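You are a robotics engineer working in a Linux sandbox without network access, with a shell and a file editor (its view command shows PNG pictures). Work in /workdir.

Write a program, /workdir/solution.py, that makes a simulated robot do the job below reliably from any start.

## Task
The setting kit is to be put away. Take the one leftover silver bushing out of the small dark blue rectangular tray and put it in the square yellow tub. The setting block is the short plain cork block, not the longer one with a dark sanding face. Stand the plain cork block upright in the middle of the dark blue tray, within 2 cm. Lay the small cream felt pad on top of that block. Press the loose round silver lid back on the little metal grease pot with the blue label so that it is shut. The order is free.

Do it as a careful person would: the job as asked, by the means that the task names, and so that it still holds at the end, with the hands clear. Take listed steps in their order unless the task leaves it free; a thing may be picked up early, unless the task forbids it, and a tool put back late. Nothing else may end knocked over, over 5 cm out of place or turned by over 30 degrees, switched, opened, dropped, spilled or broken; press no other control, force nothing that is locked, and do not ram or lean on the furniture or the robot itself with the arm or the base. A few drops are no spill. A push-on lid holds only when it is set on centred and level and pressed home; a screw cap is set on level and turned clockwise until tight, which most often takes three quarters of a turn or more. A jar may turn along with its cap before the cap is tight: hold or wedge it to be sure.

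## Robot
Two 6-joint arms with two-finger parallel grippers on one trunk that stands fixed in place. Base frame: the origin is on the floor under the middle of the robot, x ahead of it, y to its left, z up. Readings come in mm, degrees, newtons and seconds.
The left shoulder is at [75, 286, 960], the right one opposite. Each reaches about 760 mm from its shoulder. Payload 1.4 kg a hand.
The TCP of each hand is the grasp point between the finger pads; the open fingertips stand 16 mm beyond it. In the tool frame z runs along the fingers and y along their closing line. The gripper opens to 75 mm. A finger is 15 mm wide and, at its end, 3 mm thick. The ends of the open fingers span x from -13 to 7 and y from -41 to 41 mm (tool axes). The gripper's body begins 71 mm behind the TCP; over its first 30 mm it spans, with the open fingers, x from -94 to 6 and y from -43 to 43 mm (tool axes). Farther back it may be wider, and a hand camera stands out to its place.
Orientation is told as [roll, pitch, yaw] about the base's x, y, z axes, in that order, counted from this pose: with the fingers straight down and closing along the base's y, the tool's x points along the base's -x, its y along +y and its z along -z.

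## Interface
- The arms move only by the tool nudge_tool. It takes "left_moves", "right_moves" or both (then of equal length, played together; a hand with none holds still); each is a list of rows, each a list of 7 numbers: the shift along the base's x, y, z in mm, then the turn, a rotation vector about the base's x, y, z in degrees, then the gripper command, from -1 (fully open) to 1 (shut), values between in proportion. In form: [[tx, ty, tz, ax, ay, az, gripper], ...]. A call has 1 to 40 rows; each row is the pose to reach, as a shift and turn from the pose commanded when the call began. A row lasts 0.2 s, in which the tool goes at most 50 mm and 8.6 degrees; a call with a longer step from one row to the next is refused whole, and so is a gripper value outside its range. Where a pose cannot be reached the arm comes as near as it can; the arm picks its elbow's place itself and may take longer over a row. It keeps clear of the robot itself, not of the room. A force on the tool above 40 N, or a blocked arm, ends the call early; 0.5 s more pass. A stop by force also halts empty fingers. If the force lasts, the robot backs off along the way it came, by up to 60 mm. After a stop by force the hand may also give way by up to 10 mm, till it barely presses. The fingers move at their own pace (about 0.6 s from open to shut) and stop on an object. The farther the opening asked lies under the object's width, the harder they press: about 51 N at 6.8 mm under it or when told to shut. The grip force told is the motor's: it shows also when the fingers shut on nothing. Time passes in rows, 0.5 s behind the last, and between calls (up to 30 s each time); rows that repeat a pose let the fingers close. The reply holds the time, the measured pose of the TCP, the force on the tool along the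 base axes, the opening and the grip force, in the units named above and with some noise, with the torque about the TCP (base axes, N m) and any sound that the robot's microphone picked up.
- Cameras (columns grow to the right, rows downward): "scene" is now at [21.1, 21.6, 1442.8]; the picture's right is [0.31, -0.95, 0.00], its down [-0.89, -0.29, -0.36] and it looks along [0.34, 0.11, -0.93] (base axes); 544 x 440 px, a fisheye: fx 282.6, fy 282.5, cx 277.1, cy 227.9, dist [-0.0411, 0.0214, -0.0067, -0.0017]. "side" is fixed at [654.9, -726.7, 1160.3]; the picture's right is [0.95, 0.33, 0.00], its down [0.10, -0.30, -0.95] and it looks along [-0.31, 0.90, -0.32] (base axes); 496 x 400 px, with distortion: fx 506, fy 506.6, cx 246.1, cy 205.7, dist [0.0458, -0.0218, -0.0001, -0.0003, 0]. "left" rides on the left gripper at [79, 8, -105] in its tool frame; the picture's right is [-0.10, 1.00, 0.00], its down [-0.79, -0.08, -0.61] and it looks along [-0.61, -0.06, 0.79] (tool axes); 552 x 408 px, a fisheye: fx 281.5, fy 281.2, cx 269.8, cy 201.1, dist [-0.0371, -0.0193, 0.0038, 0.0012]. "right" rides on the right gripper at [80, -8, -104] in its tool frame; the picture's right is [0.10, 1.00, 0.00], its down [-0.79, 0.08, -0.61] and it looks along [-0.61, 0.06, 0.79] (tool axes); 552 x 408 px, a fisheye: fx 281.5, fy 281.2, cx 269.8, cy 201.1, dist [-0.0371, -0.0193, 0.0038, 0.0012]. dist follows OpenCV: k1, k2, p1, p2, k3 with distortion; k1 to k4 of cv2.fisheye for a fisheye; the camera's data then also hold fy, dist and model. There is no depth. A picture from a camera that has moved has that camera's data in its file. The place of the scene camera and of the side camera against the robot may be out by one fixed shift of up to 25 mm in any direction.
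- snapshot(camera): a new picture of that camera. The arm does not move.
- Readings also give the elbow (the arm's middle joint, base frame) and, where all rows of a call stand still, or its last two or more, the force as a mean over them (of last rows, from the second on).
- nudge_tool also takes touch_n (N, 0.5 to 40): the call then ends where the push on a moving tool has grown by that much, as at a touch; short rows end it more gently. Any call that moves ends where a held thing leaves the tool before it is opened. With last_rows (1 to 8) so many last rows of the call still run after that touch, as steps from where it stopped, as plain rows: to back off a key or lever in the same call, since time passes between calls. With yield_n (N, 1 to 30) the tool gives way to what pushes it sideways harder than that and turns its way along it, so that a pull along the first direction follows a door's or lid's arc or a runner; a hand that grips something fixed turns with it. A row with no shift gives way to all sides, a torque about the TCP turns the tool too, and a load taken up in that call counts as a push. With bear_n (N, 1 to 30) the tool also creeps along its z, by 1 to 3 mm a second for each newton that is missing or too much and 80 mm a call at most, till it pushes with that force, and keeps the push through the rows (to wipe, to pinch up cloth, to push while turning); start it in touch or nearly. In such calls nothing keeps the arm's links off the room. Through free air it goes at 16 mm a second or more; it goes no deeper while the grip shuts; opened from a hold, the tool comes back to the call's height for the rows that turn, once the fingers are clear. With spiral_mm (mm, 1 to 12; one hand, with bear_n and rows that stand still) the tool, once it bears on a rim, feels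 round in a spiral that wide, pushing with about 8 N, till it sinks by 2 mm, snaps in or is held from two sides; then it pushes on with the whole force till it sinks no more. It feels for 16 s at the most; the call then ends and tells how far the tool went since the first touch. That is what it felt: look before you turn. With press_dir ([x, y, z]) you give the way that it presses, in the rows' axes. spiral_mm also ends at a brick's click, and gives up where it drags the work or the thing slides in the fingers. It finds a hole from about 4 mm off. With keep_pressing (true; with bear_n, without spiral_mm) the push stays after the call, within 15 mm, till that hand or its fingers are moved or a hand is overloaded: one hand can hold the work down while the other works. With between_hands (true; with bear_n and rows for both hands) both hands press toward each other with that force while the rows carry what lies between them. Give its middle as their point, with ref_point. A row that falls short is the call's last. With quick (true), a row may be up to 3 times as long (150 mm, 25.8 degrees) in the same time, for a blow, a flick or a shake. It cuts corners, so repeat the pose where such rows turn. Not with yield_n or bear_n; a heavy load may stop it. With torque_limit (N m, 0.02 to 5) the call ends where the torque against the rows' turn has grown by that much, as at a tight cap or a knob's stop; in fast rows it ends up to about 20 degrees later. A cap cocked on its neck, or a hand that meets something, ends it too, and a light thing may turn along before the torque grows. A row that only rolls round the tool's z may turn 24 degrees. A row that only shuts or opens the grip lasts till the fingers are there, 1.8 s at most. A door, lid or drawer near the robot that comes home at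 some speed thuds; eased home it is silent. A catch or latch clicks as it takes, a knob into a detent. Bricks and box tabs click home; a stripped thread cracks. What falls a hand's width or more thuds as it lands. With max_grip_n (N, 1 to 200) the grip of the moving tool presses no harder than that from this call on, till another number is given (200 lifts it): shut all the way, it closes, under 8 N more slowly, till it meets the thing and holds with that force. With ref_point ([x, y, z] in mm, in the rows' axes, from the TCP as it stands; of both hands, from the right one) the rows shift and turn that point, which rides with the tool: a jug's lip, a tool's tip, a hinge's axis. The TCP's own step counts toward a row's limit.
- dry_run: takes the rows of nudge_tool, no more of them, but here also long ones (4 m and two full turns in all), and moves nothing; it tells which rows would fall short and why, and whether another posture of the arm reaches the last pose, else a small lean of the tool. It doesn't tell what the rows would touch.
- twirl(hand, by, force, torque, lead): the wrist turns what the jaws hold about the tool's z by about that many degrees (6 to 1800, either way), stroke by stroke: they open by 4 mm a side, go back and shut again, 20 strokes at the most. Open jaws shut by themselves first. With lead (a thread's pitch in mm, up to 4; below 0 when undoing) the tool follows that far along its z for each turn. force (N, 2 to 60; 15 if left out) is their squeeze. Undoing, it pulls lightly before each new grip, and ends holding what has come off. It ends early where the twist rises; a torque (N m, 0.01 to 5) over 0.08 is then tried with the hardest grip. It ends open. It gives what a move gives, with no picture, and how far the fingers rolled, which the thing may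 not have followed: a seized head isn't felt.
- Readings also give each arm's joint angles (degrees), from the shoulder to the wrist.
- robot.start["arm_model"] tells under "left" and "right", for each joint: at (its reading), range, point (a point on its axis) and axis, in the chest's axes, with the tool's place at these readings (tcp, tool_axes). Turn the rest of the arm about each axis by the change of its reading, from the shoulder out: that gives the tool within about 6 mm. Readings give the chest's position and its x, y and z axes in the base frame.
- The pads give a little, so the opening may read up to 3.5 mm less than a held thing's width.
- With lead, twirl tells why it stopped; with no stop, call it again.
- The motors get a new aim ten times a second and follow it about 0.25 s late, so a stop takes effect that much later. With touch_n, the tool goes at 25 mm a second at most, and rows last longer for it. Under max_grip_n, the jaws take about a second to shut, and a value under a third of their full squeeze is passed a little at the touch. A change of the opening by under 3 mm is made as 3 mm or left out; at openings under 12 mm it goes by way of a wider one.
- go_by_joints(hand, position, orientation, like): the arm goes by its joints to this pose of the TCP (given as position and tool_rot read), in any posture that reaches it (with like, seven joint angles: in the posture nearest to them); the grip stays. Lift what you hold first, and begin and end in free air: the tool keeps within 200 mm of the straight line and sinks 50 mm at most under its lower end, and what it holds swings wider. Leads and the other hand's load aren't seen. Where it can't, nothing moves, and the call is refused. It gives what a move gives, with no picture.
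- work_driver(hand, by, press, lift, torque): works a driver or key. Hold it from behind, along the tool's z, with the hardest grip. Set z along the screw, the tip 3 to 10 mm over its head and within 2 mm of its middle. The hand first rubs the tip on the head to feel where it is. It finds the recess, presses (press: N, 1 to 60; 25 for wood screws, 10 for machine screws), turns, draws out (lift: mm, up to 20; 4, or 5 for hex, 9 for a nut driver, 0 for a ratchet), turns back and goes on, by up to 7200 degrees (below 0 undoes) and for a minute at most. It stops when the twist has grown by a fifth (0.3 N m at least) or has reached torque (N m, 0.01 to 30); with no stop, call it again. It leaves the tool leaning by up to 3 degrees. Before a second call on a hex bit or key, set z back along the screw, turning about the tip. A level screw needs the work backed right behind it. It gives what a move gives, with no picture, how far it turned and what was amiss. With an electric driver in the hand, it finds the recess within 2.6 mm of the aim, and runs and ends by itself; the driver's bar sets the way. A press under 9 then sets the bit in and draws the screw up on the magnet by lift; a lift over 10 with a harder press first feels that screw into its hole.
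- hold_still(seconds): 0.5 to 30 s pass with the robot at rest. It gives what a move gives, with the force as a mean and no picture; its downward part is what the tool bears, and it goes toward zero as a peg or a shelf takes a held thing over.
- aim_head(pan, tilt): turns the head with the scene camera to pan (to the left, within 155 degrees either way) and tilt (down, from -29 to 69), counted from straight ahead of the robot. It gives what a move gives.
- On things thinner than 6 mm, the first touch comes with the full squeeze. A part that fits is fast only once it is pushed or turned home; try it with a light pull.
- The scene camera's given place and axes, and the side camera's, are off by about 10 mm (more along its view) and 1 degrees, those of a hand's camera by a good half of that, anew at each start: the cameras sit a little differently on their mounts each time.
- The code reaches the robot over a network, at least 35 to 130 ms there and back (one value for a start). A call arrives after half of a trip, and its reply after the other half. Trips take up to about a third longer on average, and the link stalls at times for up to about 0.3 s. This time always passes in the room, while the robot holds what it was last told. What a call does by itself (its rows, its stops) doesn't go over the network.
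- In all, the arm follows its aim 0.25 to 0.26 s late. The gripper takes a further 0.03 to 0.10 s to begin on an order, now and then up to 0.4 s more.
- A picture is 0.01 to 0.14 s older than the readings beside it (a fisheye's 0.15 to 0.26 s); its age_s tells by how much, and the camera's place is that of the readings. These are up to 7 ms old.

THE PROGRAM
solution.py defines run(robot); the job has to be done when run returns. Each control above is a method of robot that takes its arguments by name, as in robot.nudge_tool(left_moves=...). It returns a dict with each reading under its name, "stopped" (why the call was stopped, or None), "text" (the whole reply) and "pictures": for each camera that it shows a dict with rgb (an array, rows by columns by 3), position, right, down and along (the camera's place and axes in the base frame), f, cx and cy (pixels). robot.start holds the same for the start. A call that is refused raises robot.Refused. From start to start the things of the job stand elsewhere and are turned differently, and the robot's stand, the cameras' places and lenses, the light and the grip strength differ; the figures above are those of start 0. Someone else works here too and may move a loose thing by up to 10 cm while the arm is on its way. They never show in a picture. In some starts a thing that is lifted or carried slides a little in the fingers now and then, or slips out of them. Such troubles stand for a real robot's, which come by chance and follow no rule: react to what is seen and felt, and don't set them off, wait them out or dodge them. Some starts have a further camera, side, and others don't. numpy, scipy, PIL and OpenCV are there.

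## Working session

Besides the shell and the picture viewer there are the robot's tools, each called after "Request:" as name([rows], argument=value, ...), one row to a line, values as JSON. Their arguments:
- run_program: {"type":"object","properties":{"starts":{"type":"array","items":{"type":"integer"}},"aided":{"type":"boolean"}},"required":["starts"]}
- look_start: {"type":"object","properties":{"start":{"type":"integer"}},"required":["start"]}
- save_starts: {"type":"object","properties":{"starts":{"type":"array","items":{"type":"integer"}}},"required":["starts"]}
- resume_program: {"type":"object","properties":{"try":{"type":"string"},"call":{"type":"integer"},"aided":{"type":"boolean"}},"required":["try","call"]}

Start 0 reads:
time: 0.0
left_position: [261.9, 73.2, 1022.1]
left_tool_rot: [-0.5, 0.2, -0.1]
left_ft_force: [1.4, -0.6, -0.3]
left_moment: [-0.01, 0.02, 0.03]
left_gripper_width: 75.1
left_grip_force: 0.1
left_joint angles: [42.5, 14.5, 0.0, 78.7, 86.7, 89.5, 42.4]
left_elbow: [123.1, 242.1, 1215.9]
right_position: [249.6, -109.1, 1021.7]
right_tool_rot: [0.5, 0.0, 0.1]
right_ft_force: [0.9, 0.0, 0.2]
right_moment: [0.01, 0.03, 0.02]
right_gripper_width: 75.1
right_grip_force: 0.0
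right_joint angles: [39.1, 6.8, 0.0, 87.8, 85.0, 89.7, 39.0]
right_elbow: [100.1, -268.0, 1222.0]
chest position: [-0.0, 0.1, 960.0]
chest axes: [[1.0, 0.0, 0.0], [0.0, 1.0, 0.0], [0.0, 0.0, 1.0]]
head pan, tilt: [17.8, 68.8]
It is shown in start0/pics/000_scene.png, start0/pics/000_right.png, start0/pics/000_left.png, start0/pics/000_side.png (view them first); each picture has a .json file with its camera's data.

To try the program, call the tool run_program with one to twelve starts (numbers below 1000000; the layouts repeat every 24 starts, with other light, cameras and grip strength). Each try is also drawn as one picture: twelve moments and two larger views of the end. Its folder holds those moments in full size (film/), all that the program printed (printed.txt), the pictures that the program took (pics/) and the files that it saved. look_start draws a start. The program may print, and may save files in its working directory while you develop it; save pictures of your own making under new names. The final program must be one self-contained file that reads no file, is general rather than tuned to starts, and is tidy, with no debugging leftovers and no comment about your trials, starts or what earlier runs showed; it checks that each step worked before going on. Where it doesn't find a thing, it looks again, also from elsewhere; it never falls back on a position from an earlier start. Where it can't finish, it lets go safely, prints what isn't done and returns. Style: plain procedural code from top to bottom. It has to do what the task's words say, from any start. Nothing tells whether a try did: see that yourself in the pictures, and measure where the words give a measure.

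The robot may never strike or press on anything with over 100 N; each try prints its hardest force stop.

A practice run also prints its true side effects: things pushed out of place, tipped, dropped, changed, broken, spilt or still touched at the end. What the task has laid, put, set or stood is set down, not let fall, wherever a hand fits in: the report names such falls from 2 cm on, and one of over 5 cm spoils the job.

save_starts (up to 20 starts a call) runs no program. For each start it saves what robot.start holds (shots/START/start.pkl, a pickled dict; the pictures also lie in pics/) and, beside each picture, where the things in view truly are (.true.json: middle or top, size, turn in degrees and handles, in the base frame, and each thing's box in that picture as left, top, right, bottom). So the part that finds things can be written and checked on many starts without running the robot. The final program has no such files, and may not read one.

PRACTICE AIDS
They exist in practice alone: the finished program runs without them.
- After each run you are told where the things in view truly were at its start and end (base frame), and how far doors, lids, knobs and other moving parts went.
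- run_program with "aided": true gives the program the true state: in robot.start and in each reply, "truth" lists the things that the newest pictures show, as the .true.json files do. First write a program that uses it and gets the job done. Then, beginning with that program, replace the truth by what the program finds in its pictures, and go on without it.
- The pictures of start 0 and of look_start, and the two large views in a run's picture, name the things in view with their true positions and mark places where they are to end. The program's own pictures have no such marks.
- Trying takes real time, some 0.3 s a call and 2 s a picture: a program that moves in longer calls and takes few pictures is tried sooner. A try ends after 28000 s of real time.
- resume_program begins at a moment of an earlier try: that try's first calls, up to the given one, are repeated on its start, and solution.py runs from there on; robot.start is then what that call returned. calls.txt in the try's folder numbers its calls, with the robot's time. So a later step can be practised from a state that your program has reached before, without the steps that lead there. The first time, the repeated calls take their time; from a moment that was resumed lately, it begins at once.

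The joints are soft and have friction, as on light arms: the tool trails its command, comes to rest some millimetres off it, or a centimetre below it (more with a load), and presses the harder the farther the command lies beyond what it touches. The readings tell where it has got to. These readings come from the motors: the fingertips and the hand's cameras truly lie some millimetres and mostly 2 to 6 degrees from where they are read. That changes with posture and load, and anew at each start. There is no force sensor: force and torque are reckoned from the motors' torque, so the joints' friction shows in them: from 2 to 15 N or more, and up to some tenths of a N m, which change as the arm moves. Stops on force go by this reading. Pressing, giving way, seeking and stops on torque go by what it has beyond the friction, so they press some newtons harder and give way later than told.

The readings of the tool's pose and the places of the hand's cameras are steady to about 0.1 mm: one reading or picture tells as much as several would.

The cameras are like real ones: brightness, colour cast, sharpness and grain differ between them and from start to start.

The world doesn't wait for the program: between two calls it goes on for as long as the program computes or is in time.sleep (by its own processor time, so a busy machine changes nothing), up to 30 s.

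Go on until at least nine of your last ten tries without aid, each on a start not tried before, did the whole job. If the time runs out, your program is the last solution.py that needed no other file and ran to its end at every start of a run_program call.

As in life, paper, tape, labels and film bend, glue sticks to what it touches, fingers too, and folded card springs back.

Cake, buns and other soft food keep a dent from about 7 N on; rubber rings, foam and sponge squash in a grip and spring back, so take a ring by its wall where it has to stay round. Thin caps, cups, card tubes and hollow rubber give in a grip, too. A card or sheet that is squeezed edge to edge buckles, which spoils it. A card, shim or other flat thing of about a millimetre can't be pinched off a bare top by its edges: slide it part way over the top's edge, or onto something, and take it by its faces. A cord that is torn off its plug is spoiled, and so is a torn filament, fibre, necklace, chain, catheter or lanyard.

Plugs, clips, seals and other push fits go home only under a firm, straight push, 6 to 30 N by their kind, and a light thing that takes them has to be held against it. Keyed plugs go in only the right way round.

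```bash
cd /workdir; ls -laR . | head -50; for f in start0/pics/*.json; do echo $f; cat $f; echo; done; nproc; free -g; python3 -c "import cv2, numpy, scipy; print(cv2.__version__, numpy.__version__, scipy.__version__)"; pip list 2>/dev/null
```

```text
.:
total 16
drwxr-xr-x  4 agent agent 4096 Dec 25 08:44 .
drwxr-xr-x 22 root  root  4096 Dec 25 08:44 ..
drwxr-xr-x  2 agent agent 4096 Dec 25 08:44 pics
drwxr-xr-x  3 agent agent 4096 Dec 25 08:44 start0

./pics:
total 8
drwxr-xr-x 2 agent agent 4096 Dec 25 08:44 .
drwxr-xr-x 4 agent agent 4096 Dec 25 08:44 ..

./start0:
total 12
drwxr-xr-x 3 agent agent 4096 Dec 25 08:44 .
drwxr-xr-x 4 agent agent 4096 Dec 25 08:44 ..
drwxr-xr-x 2 agent agent 4096 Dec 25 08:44 pics

./start0/pics:
total 1252
drwxr-xr-x 2 agent agent   4096 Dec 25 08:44 .
drwxr-xr-x 3 agent agent   4096 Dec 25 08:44 ..
-rw-r--r-- 1 agent agent    271 Jan  1  1970 000_left.json
-rw-r--r-- 1 agent agent 314297 Jan  1  1970 000_left.png
-rw-r--r-- 1 agent agent    274 Jan  1  1970 000_right.json
-rw-r--r-- 1 agent agent 327037 Jan  1  1970 000_right.png
-rw-r--r-- 1 agent agent    271 Jan  1  1970 000_scene.json
-rw-r--r-- 1 agent agent 336625 Jan  1  1970 000_scene.png
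-rw-r--r-- 1 agent agent    276 Jan  1  1970 000_side.json
-rw-r--r-- 1 agent agent 271039 Jan  1  1970 000_side.png
start0/pics/000_left.json
{"position": [182.6, 81.5, 1125.7], "right": [0.0991, 0.995, -0.0112], "down": [0.7892, -0.0717, 0.61], "along": [0.6061, -0.0693, -0.7923], "f": 281.5, "cx": 269.8, "cy": 201.1, "fy": 281.2, "dist": [-0.0371, -0.0193, 0.0038, 0.0012], "model": "fisheye", "age_s": 0.219}
start0/pics/000_right.json
{"position": [168.7, -117.9, 1125.7], "right": [-0.0986, 0.9951, 0.0061], "down": [0.7872, 0.0743, 0.6123], "along": [0.6088, 0.0652, -0.7906], "f": 281.5, "cx": 269.8, "cy": 201.1, "fy": 281.2, "dist": [-0.0371, -0.0193, 0.0038, 0.0012], "model": "fisheye", "age_s": 0.166}
start0/pics/000_scene.json
{"position": [21.1, 21.6, 1442.8], "right": [0.3065, -0.9519, 0.0], "down": [-0.8872, -0.2857, -0.3624], "along": [0.3449, 0.1111, -0.932], "f": 282.6, "cx": 277.1, "cy": 227.9, "fy": 282.5, "dist": [-0.0411, 0.0214, -0.0067, -0.0017], "model": "fisheye", "age_s": 0.243}
start0/pics/000_side.json
{"position": [654.9, -726.7, 1160.3], "right": [0.9451, 0.3269, 0.0], "down": [0.1045, -0.3021, -0.9475], "along": [-0.3098, 0.8955, -0.3197], "f": 506.0, "cx": 246.1, "cy": 205.7, "fy": 506.6, "dist": [0.0458, -0.0218, -0.0001, -0.0003, 0], "model": "radial", "age_s": 0.064}
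2
               total        used        free      shared  buff/cache   available
Mem:               3           0           3           0           0           3
Swap:              0           0           0
4.12.0 2.3.5 1.16.1
```

View /workdir/start0/pics/000_scene.png

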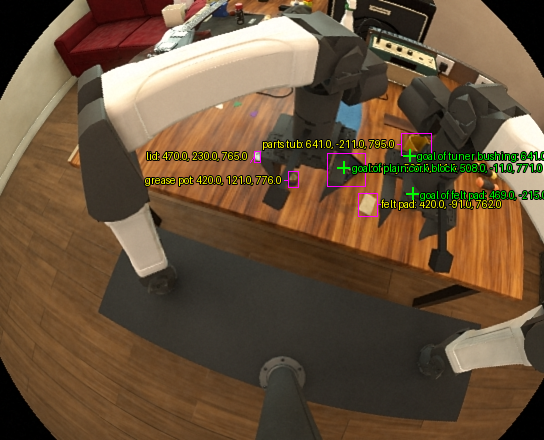

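View /workdir/start0/pics/000_right.png

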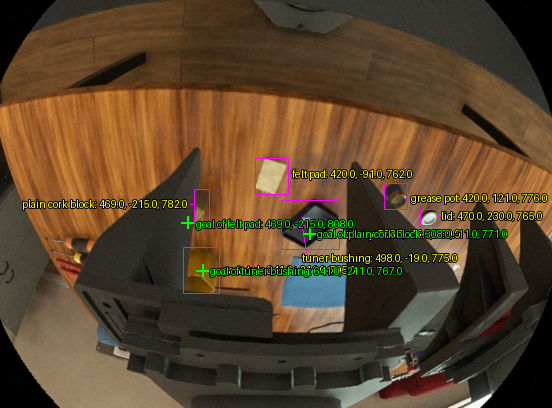

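View /workdir/start0/pics/000_left.png

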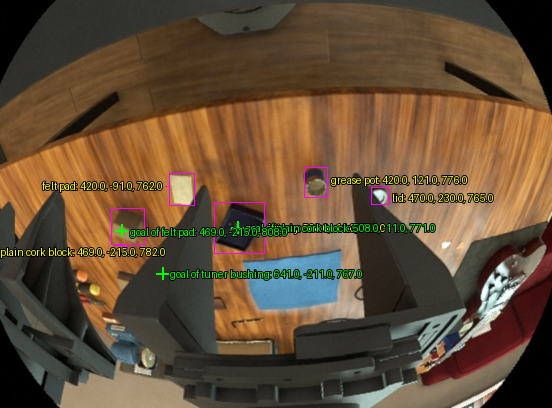

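View /workdir/start0/pics/000_side.png

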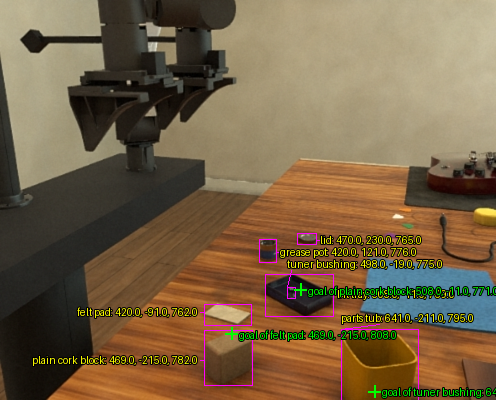

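Request:
save_starts(starts=[0,1,2,3,4,5,6,7,8,9,10,11,12,13,14,15,16,17,18,19])

```text
shots/0: start.pkl, pics/000_scene.true.json, pics/000_right.true.json, pics/000_left.true.json, pics/000_side.true.json
shots/1: start.pkl, pics/000_scene.true.json, pics/000_right.true.json, pics/000_left.true.json, pics/000_side.true.json
shots/2: start.pkl, pics/000_scene.true.json, pics/000_right.true.json, pics/000_left.true.json, pics/000_side.true.json
shots/3: start.pkl, pics/000_scene.true.json, pics/000_right.true.json, pics/000_left.true.json, pics/000_side.true.json
shots/4: start.pkl, pics/000_scene.true.json, pics/000_right.true.json, pics/000_left.true.json, pics/000_side.true.json
shots/5: start.pkl, pics/000_scene.true.json, pics/000_right.true.json, pics/000_left.true.json, pics/000_side.true.json
shots/6: start.pkl, pics/000_scene.true.json, pics/000_right.true.json, pics/000_left.true.json, pics/000_side.true.json
shots/7: start.pkl, pics/000_scene.true.json, pics/000_right.true.json, pics/000_left.true.json, pics/000_side.true.json
shots/8: start.pkl, pics/000_scene.true.json, pics/000_right.true.json, pics/000_left.true.json, pics/000_side.true.json
shots/9: start.pkl, pics/000_scene.true.json, pics/000_right.true.json, pics/000_left.true.json, pics/000_side.true.json
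shots/10: start.pkl, pics/000_scene.true.json, pics/000_right.true.json, pics/000_left.true.json, pics/000_side.true.json
shots/11: start.pkl, pics/000_scene.true.json, pics/000_right.true.json, pics/000_left.true.json, pics/000_side.true.json
shots/12: start.pkl, pics/000_scene.true.json, pics/000_right.true.json, pics/000_left.true.json, pics/000_side.true.json
shots/13: start.pkl, pics/000_scene.true.json, pics/000_right.true.json, pics/000_left.true.json, pics/000_side.true.json
shots/14: start.pkl, pics/000_scene.true.json, pics/000_right.true.json, pics/000_left.true.json, pics/000_side.true.json
shots/15: start.pkl, pics/000_scene.true.json, pics/000_right.true.json, pics/000_left.true.json, pics/000_side.true.json
shots/16: start.pkl, pics/000_scene.true.json, pics/000_right.true.json, pics/000_left.true.json, pics/000_side.true.json
shots/17: start.pkl, pics/000_scene.true.json, pics/000_right.true.json, pics/000_left.true.json, pics/000_side.true.json
shots/18: start.pkl, pics/000_scene.true.json, pics/000_right.true.json, pics/000_left.true.json, pics/000_side.true.json
shots/19: start.pkl, pics/000_scene.true.json, pics/000_right.true.json, pics/000_left.true.json, pics/000_side.true.json
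```

Request:
save_starts(starts=[20,21,22,23,24,25,26,27,28,29,30,31,32,33,34,35,36,37,38,39])

```text
shots/20: start.pkl, pics/000_scene.true.json, pics/000_right.true.json, pics/000_left.true.json, pics/000_side.true.json
shots/21: start.pkl, pics/000_scene.true.json, pics/000_right.true.json, pics/000_left.true.json, pics/000_side.true.json
shots/22: start.pkl, pics/000_scene.true.json, pics/000_right.true.json, pics/000_left.true.json, pics/000_side.true.json
shots/23: start.pkl, pics/000_scene.true.json, pics/000_right.true.json, pics/000_left.true.json, pics/000_side.true.json
shots/24: start.pkl, pics/000_scene.true.json, pics/000_right.true.json, pics/000_left.true.json, pics/000_side.true.json
shots/25: start.pkl, pics/000_scene.true.json, pics/000_right.true.json, pics/000_left.true.json, pics/000_side.true.json
shots/26: start.pkl, pics/000_scene.true.json, pics/000_right.true.json, pics/000_left.true.json, pics/000_side.true.json
shots/27: start.pkl, pics/000_scene.true.json, pics/000_right.true.json, pics/000_left.true.json, pics/000_side.true.json
shots/28: start.pkl, pics/000_scene.true.json, pics/000_right.true.json, pics/000_left.true.json, pics/000_side.true.json
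shots/29: start.pkl, pics/000_scene.true.json, pics/000_right.true.json, pics/000_left.true.json, pics/000_side.true.json
shots/30: start.pkl, pics/000_scene.true.json, pics/000_right.true.json, pics/000_left.true.json, pics/000_side.true.json
shots/31: start.pkl, pics/000_scene.true.json, pics/000_right.true.json, pics/000_left.true.json, pics/000_side.true.json
shots/32: start.pkl, pics/000_scene.true.json, pics/000_right.true.json, pics/000_left.true.json, pics/000_side.true.json
shots/33: start.pkl, pics/000_scene.true.json, pics/000_right.true.json, pics/000_left.true.json, pics/000_side.true.json
shots/34: start.pkl, pics/000_scene.true.json, pics/000_right.true.json, pics/000_left.true.json, pics/000_side.true.json
shots/35: start.pkl, pics/000_scene.true.json, pics/000_right.true.json, pics/000_left.true.json, pics/000_side.true.json
shots/36: start.pkl, pics/000_scene.true.json, pics/000_right.true.json, pics/000_left.true.json, pics/000_side.true.json
shots/37: start.pkl, pics/000_scene.true.json, pics/000_right.true.json, pics/000_left.true.json, pics/000_side.true.json
shots/38: start.pkl, pics/000_scene.true.json, pics/000_right.true.json, pics/000_left.true.json, pics/000_side.true.json
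shots/39: start.pkl, pics/000_scene.true.json, pics/000_right.true.json, pics/000_left.true.json, pics/000_side.true.json
```

```bash
cd /workdir; ls -R shots/0; for c in scene right left side; do echo $c; cat shots/0/pics/000_$c.true.json; echo; done; python3 -c "
import pickle
s=pickle.load(open('shots/0/start.pkl','rb'))
for k,v in s.items():
    if k=='pictures':
        for c,p in v.items(): print(c,{a:(b if a!='rgb' else b.shape) for a,b in p.items()})
    else: print(k,repr(v))
"
```

```text
shots/0:
pics
start.pkl

shots/0/pics:
000_left.json
000_left.png
000_left.true.json
000_right.json
000_right.png
000_right.true.json
000_scene.json
000_scene.png
000_scene.true.json
000_side.json
000_side.png
000_side.true.json
scene
{"time_s": 0.0, "things": [{"name": "tuner bushing", "centre": [498.0, -19.0, 775.0], "size": [13.0, 13.0, 14.0], "yaw": 31.0, "tilt": 0, "foot_top_z": [768.0, 782.0]}, {"name": "parts tub", "centre": [641.0, -211.0, 795.0], "size": [66.0, 66.0, 70.0], "yaw": 121.0, "tilt": 0, "foot_top_z": [760.0, 830.0], "box": [401, 133, 431, 155]}, {"name": "plain cork block", "centre": [469.0, -215.0, 782.0], "size": [32.0, 50.0, 45.0], "yaw": -32.0, "tilt": 0, "foot_top_z": [760.0, 805.0]}, {"name": "bit tray", "centre": [508.0, -11.0, 769.0], "size": [90.0, 62.0, 19.0], "yaw": -31.0, "tilt": 0, "foot_top_z": [760.0, 779.0], "box": [327, 153, 365, 186]}, {"name": "felt pad", "centre": [420.0, -91.0, 762.0], "size": [63.0, 39.0, 4.0], "yaw": -6.0, "tilt": 0, "foot_top_z": [760.0, 764.0], "box": [358, 193, 377, 216]}, {"name": "grease pot", "centre": [420.0, 121.0, 776.0], "size": [31.0, 31.0, 33.0], "yaw": 113.0, "tilt": 0, "foot_top_z": [760.0, 793.0], "box": [288, 171, 298, 187]}, {"name": "lid", "centre": [470.0, 230.0, 765.0], "size": [38.0, 38.0, 10.0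], "yaw": -90.0, "tilt": 0, "foot_top_z": [760.0, 769.0], "box": [254, 151, 260, 162]}]}
right
{"time_s": 0.0, "things": [{"name": "tuner bushing", "centre": [498.0, -19.0, 775.0], "size": [13.0, 13.0, 14.0], "yaw": 31.0, "tilt": 0, "foot_top_z": [768.0, 782.0], "box": [302, 217, 311, 227]}, {"name": "parts tub", "centre": [641.0, -211.0, 795.0], "size": [66.0, 66.0, 70.0], "yaw": 121.0, "tilt": 0, "foot_top_z": [760.0, 830.0], "box": [183, 247, 219, 293]}, {"name": "plain cork block", "centre": [469.0, -215.0, 782.0], "size": [32.0, 50.0, 45.0], "yaw": -32.0, "tilt": 0, "foot_top_z": [760.0, 805.0], "box": [194, 189, 209, 223]}, {"name": "bit tray", "centre": [508.0, -11.0, 769.0], "size": [90.0, 62.0, 19.0], "yaw": -31.0, "tilt": 0, "foot_top_z": [760.0, 779.0], "box": [281, 200, 339, 249]}, {"name": "felt pad", "centre": [420.0, -91.0, 762.0], "size": [63.0, 39.0, 4.0], "yaw": -6.0, "tilt": 0, "foot_top_z": [760.0, 764.0], "box": [255, 158, 288, 194]}, {"name": "grease pot", "centre": [420.0, 121.0, 776.0], "size": [31.0, 31.0, 33.0], "yaw": 113.0, "tilt": 0, "foot_top_z": [760.0, 793.0], "box": [384, 183, 407, 209]}, {"name": "lid", "centre": [470.0, 230.0, 765.0], "size": [38.0, 38.0, 10.0], "yaw": -90.0, "tilt": 0, "foot_top_z": [760.0, 769.0], "box": [420, 209, 437, 225]}]}
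left
{"time_s": 0.0, "things": [{"name": "tuner bushing", "centre": [498.0, -19.0, 775.0], "size": [13.0, 13.0, 14.0], "yaw": 31.0, "tilt": 0, "foot_top_z": [768.0, 782.0]}, {"name": "parts tub", "centre": [641.0, -211.0, 795.0], "size": [66.0, 66.0, 70.0], "yaw": 121.0, "tilt": 0, "foot_top_z": [760.0, 830.0]}, {"name": "plain cork block", "centre": [469.0, -215.0, 782.0], "size": [32.0, 50.0, 45.0], "yaw": -32.0, "tilt": 0, "foot_top_z": [760.0, 805.0], "box": [111, 208, 144, 244]}, {"name": "bit tray", "centre": [508.0, -11.0, 769.0], "size": [90.0, 62.0, 19.0], "yaw": -31.0, "tilt": 0, "foot_top_z": [760.0, 779.0], "box": [214, 202, 264, 253]}, {"name": "felt pad", "centre": [420.0, -91.0, 762.0], "size": [63.0, 39.0, 4.0], "yaw": -6.0, "tilt": 0, "foot_top_z": [760.0, 764.0], "box": [169, 173, 194, 205]}, {"name": "grease pot", "centre": [420.0, 121.0, 776.0], "size": [31.0, 31.0, 33.0], "yaw": 113.0, "tilt": 0, "foot_top_z": [760.0, 793.0], "box": [304, 167, 327, 197]}, {"name": "lid", "centre": [470.0, 230.0, 765.0], "size": [38.0, 38.0, 10.0], "yaw": -90.0, "tilt": 0, "foot_top_z": [760.0, 769.0], "box": [371, 187, 388, 204]}]}
side
{"time_s": 0.0, "things": [{"name": "tuner bushing", "centre": [498.0, -19.0, 775.0], "size": [13.0, 13.0, 14.0], "yaw": 31.0, "tilt": 0, "foot_top_z": [768.0, 782.0], "box": [287, 287, 295, 298]}, {"name": "parts tub", "centre": [641.0, -211.0, 795.0], "size": [66.0, 66.0, 70.0], "yaw": 121.0, "tilt": 0, "foot_top_z": [760.0, 830.0], "box": [341, 329, 418, 414]}, {"name": "plain cork block", "centre": [469.0, -215.0, 782.0], "size": [32.0, 50.0, 45.0], "yaw": -32.0, "tilt": 0, "foot_top_z": [760.0, 805.0], "box": [204, 330, 252, 385]}, {"name": "bit tray", "centre": [508.0, -11.0, 769.0], "size": [90.0, 62.0, 19.0], "yaw": -31.0, "tilt":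 0, "foot_top_z": [760.0, 779.0], "box": [265, 274, 333, 316]}, {"name": "felt pad", "centre": [420.0, -91.0, 762.0], "size": [63.0, 39.0, 4.0], "yaw": -6.0, "tilt": 0, "foot_top_z": [760.0, 764.0], "box": [204, 304, 251, 325]}, {"name": "grease pot", "centre": [420.0, 121.0, 776.0], "size": [31.0, 31.0, 33.0], "yaw": 113.0, "tilt": 0, "foot_top_z": [760.0, 793.0], "box": [259, 239, 276, 262]}, {"name": "lid", "centre": [470.0, 230.0, 765.0], "size": [38.0, 38.0, 10.0], "yaw": -90.0, "tilt": 0, "foot_top_z": [760.0, 769.0], "box": [297, 233, 316, 244]}]}
stopped None
text 'time: 0.0\nleft_position: [261.9, 73.2, 1022.1]\nleft_tool_rot: [-0.5, 0.2, -0.1]\nleft_ft_force: [1.4, -0.6, -0.3]\nleft_moment: [-0.01, 0.02, 0.03]\nleft_gripper_width: 75.1\nleft_grip_force: 0.1\nleft_joint angles: [42.5, 14.5, 0.0, 78.7, 86.7, 89.5, 42.4]\nleft_elbow: [123.1, 242.1, 1215.9]\nright_position: [249.6, -109.1, 1021.7]\nright_tool_rot: [0.5, 0.0, 0.1]\nright_ft_force: [0.9, 0.0, 0.2]\nright_moment: [0.01, 0.03, 0.02]\nright_gripper_width: 75.1\nright_grip_force: 0.0\nright_joint angles: [39.1, 6.8, 0.0, 87.8, 85.0, 89.7, 39.0]\nright_elbow: [100.1, -268.0, 1222.0]\nchest position: [-0.0, 0.1, 960.0]\nchest axes: [[1.0, 0.0, 0.0], [0.0, 1.0, 0.0], [0.0, 0.0, 1.0]]\nhead pan, tilt: [17.8, 68.8]'
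time 0.0
left_position [261.9, 73.2, 1022.1]
left_tool_rot [-0.5, 0.2, -0.1]
left_ft_force [1.4, -0.6, -0.3]
left_moment [-0.01, 0.02, 0.03]
left_gripper_width 75.1
left_grip_force 0.1
left_joint angles [42.5, 14.5, 0.0, 78.7, 86.7, 89.5, 42.4]
left_elbow [123.1, 242.1, 1215.9]
right_position [249.6, -109.1, 1021.7]
right_tool_rot [0.5, 0.0, 0.1]
right_ft_force [0.9, 0.0, 0.2]
right_moment [0.01, 0.03, 0.02]
right_gripper_width 75.1
right_grip_force 0.0
right_joint angles [39.1, 6.8, 0.0, 87.8, 85.0, 89.7, 39.0]
right_elbow [100.1, -268.0, 1222.0]
chest position [-0.0, 0.1, 960.0]
chest axes [[1.0, 0.0, 0.0], [0.0, 1.0, 0.0], [0.0, 0.0, 1.0]]
head pan, tilt [17.8, 68.8]
scene {'position': array([  21.1,   21.6, 1442.8]), 'right': array([ 0.3065, -0.9519,  0.    ]), 'down': array([-0.8872, -0.2857, -0.3624]), 'along': array([ 0.3449,  0.1111, -0.932 ]), 'f': 282.6, 'cx': 277.1, 'cy': 227.9, 'fy': 282.5, 'dist': array([-0.0411,  0.0214, -0.0067, -0.0017]), 'model': 'fisheye', 'age_s': 0.243, 'rgb': (440, 544, 3)}
right {'position': array([ 168.7, -117.9, 1125.7]), 'right': array([-0.0986,  0.9951,  0.0061]), 'down': array([0.7872, 0.0743, 0.6123]), 'along': array([ 0.6088,  0.0652, -0.7906]), 'f': 281.5, 'cx': 269.8, 'cy': 201.1, 'fy': 281.2, 'dist': array([-0.0371, -0.0193,  0.0038,  0.0012]), 'model': 'fisheye', 'age_s': 0.166, 'rgb': (408, 552, 3)}
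left {'position': array([ 182.6,   81.5, 1125.7]), 'right': array([ 0.0991,  0.995 , -0.0112]), 'down': array([ 0.7892, -0.0717,  0.61  ]), 'along': array([ 0.6061, -0.0693, -0.7923]), 'f': 281.5, 'cx': 269.8, 'cy': 201.1, 'fy': 281.2, 'dist': array([-0.0371, -0.0193,  0.0038,  0.0012]), 'model': 'fisheye', 'age_s': 0.219, 'rgb': (408, 552, 3)}
side {'position': array([ 654.9, -726.7, 1160.3]), 'right': array([0.9451, 0.3269, 0.    ]), 'down': array([ 0.1045, -0.3021, -0.9475]), 'along': array([-0.3098,  0.8955, -0.3197]), 'f': 506.0, 'cx': 246.1, 'cy': 205.7, 'fy': 506.6, 'dist': array([ 0.0458, -0.0218, -0.0001, -0.0003,  0.    ]), 'model': 'radial', 'age_s': 0.064, 'rgb': (400, 496, 3)}
arm_model {'left': {'at': [42.5, 14.48, 0.0, 78.65, 86.65, 89.51, 42.39], 'range': [[-148.0, 173.0], [-88.0, 118.0], [0.0, 0.0], [2.0, 175.0], [-88.0, 88.0], [2.0, 178.0], [-118.0, 118.0]], 'point': [[60.0, 300.0, -40.9], [74.7, 286.5, 0.0], [74.7, 286.5, 0.0], [123.4, 241.9, 255.6], [306.2, 74.4, 302.2], [335.5, 47.5, 228.3], [306.3, 73.9, 192.9]], 'axis': [[0.0, 0.0, -1.0], [0.6756, 0.7373, 0.0], [0.0, 0.0, 0.0], [0.6756, 0.7373, 0.0], [0.6756, 0.7373, 0.0], [0.7373, -0.6756, 0.0038], [0.003, 0.0089, 1.0]], 'slides': [False, False, False, False, False, False, False], 'tcp': [261.9, 72.8, 62.0], 'tool_axes': [[-1.0, 0.002, 0.003], [0.002, 1.0, -0.0089], [-0.003, -0.0089, -1.0]]}, 'right': {'at': [39.1, 6.82, 0.0, 87.83, 85.05, 89.65, 39.04], 'range': [[-148.0, 173.0], [-88.0, 118.0], [0.0, 0.0], [2.0, 175.0], [-88.0, 88.0], [2.0, 178.0], [-118.0, 118.0]], 'point': [[60.0, -300.0, -40.9], [75.5, -287.4, 0.0], [75.5, -287.4, 0.0], [99.9, -267.6, 262.1], [293.1, -110.5, 302.0], [324.1, -85.4, 228.2], [293.5, -110.0, 192.7]], 'axis': [[0.0, 0.0, 1.0], [-0.6307, 0.7761, 0.0], [0.0, 0.0, 0.0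], [-0.6307, 0.7761, 0.0], [-0.6307, 0.7761, 0.0], [-0.776, -0.6307, -0.0051], [0.0001, 0.0079, -1.0]], 'slides': [False, False, False, False, False, False, False], 'tcp': [249.5, -109.0, 61.7], 'tool_axes': [[-1.0, -0.0011, -0.0001], [-0.0011, 1.0, 0.0079], [0.0001, 0.0079, -1.0]]}}
```

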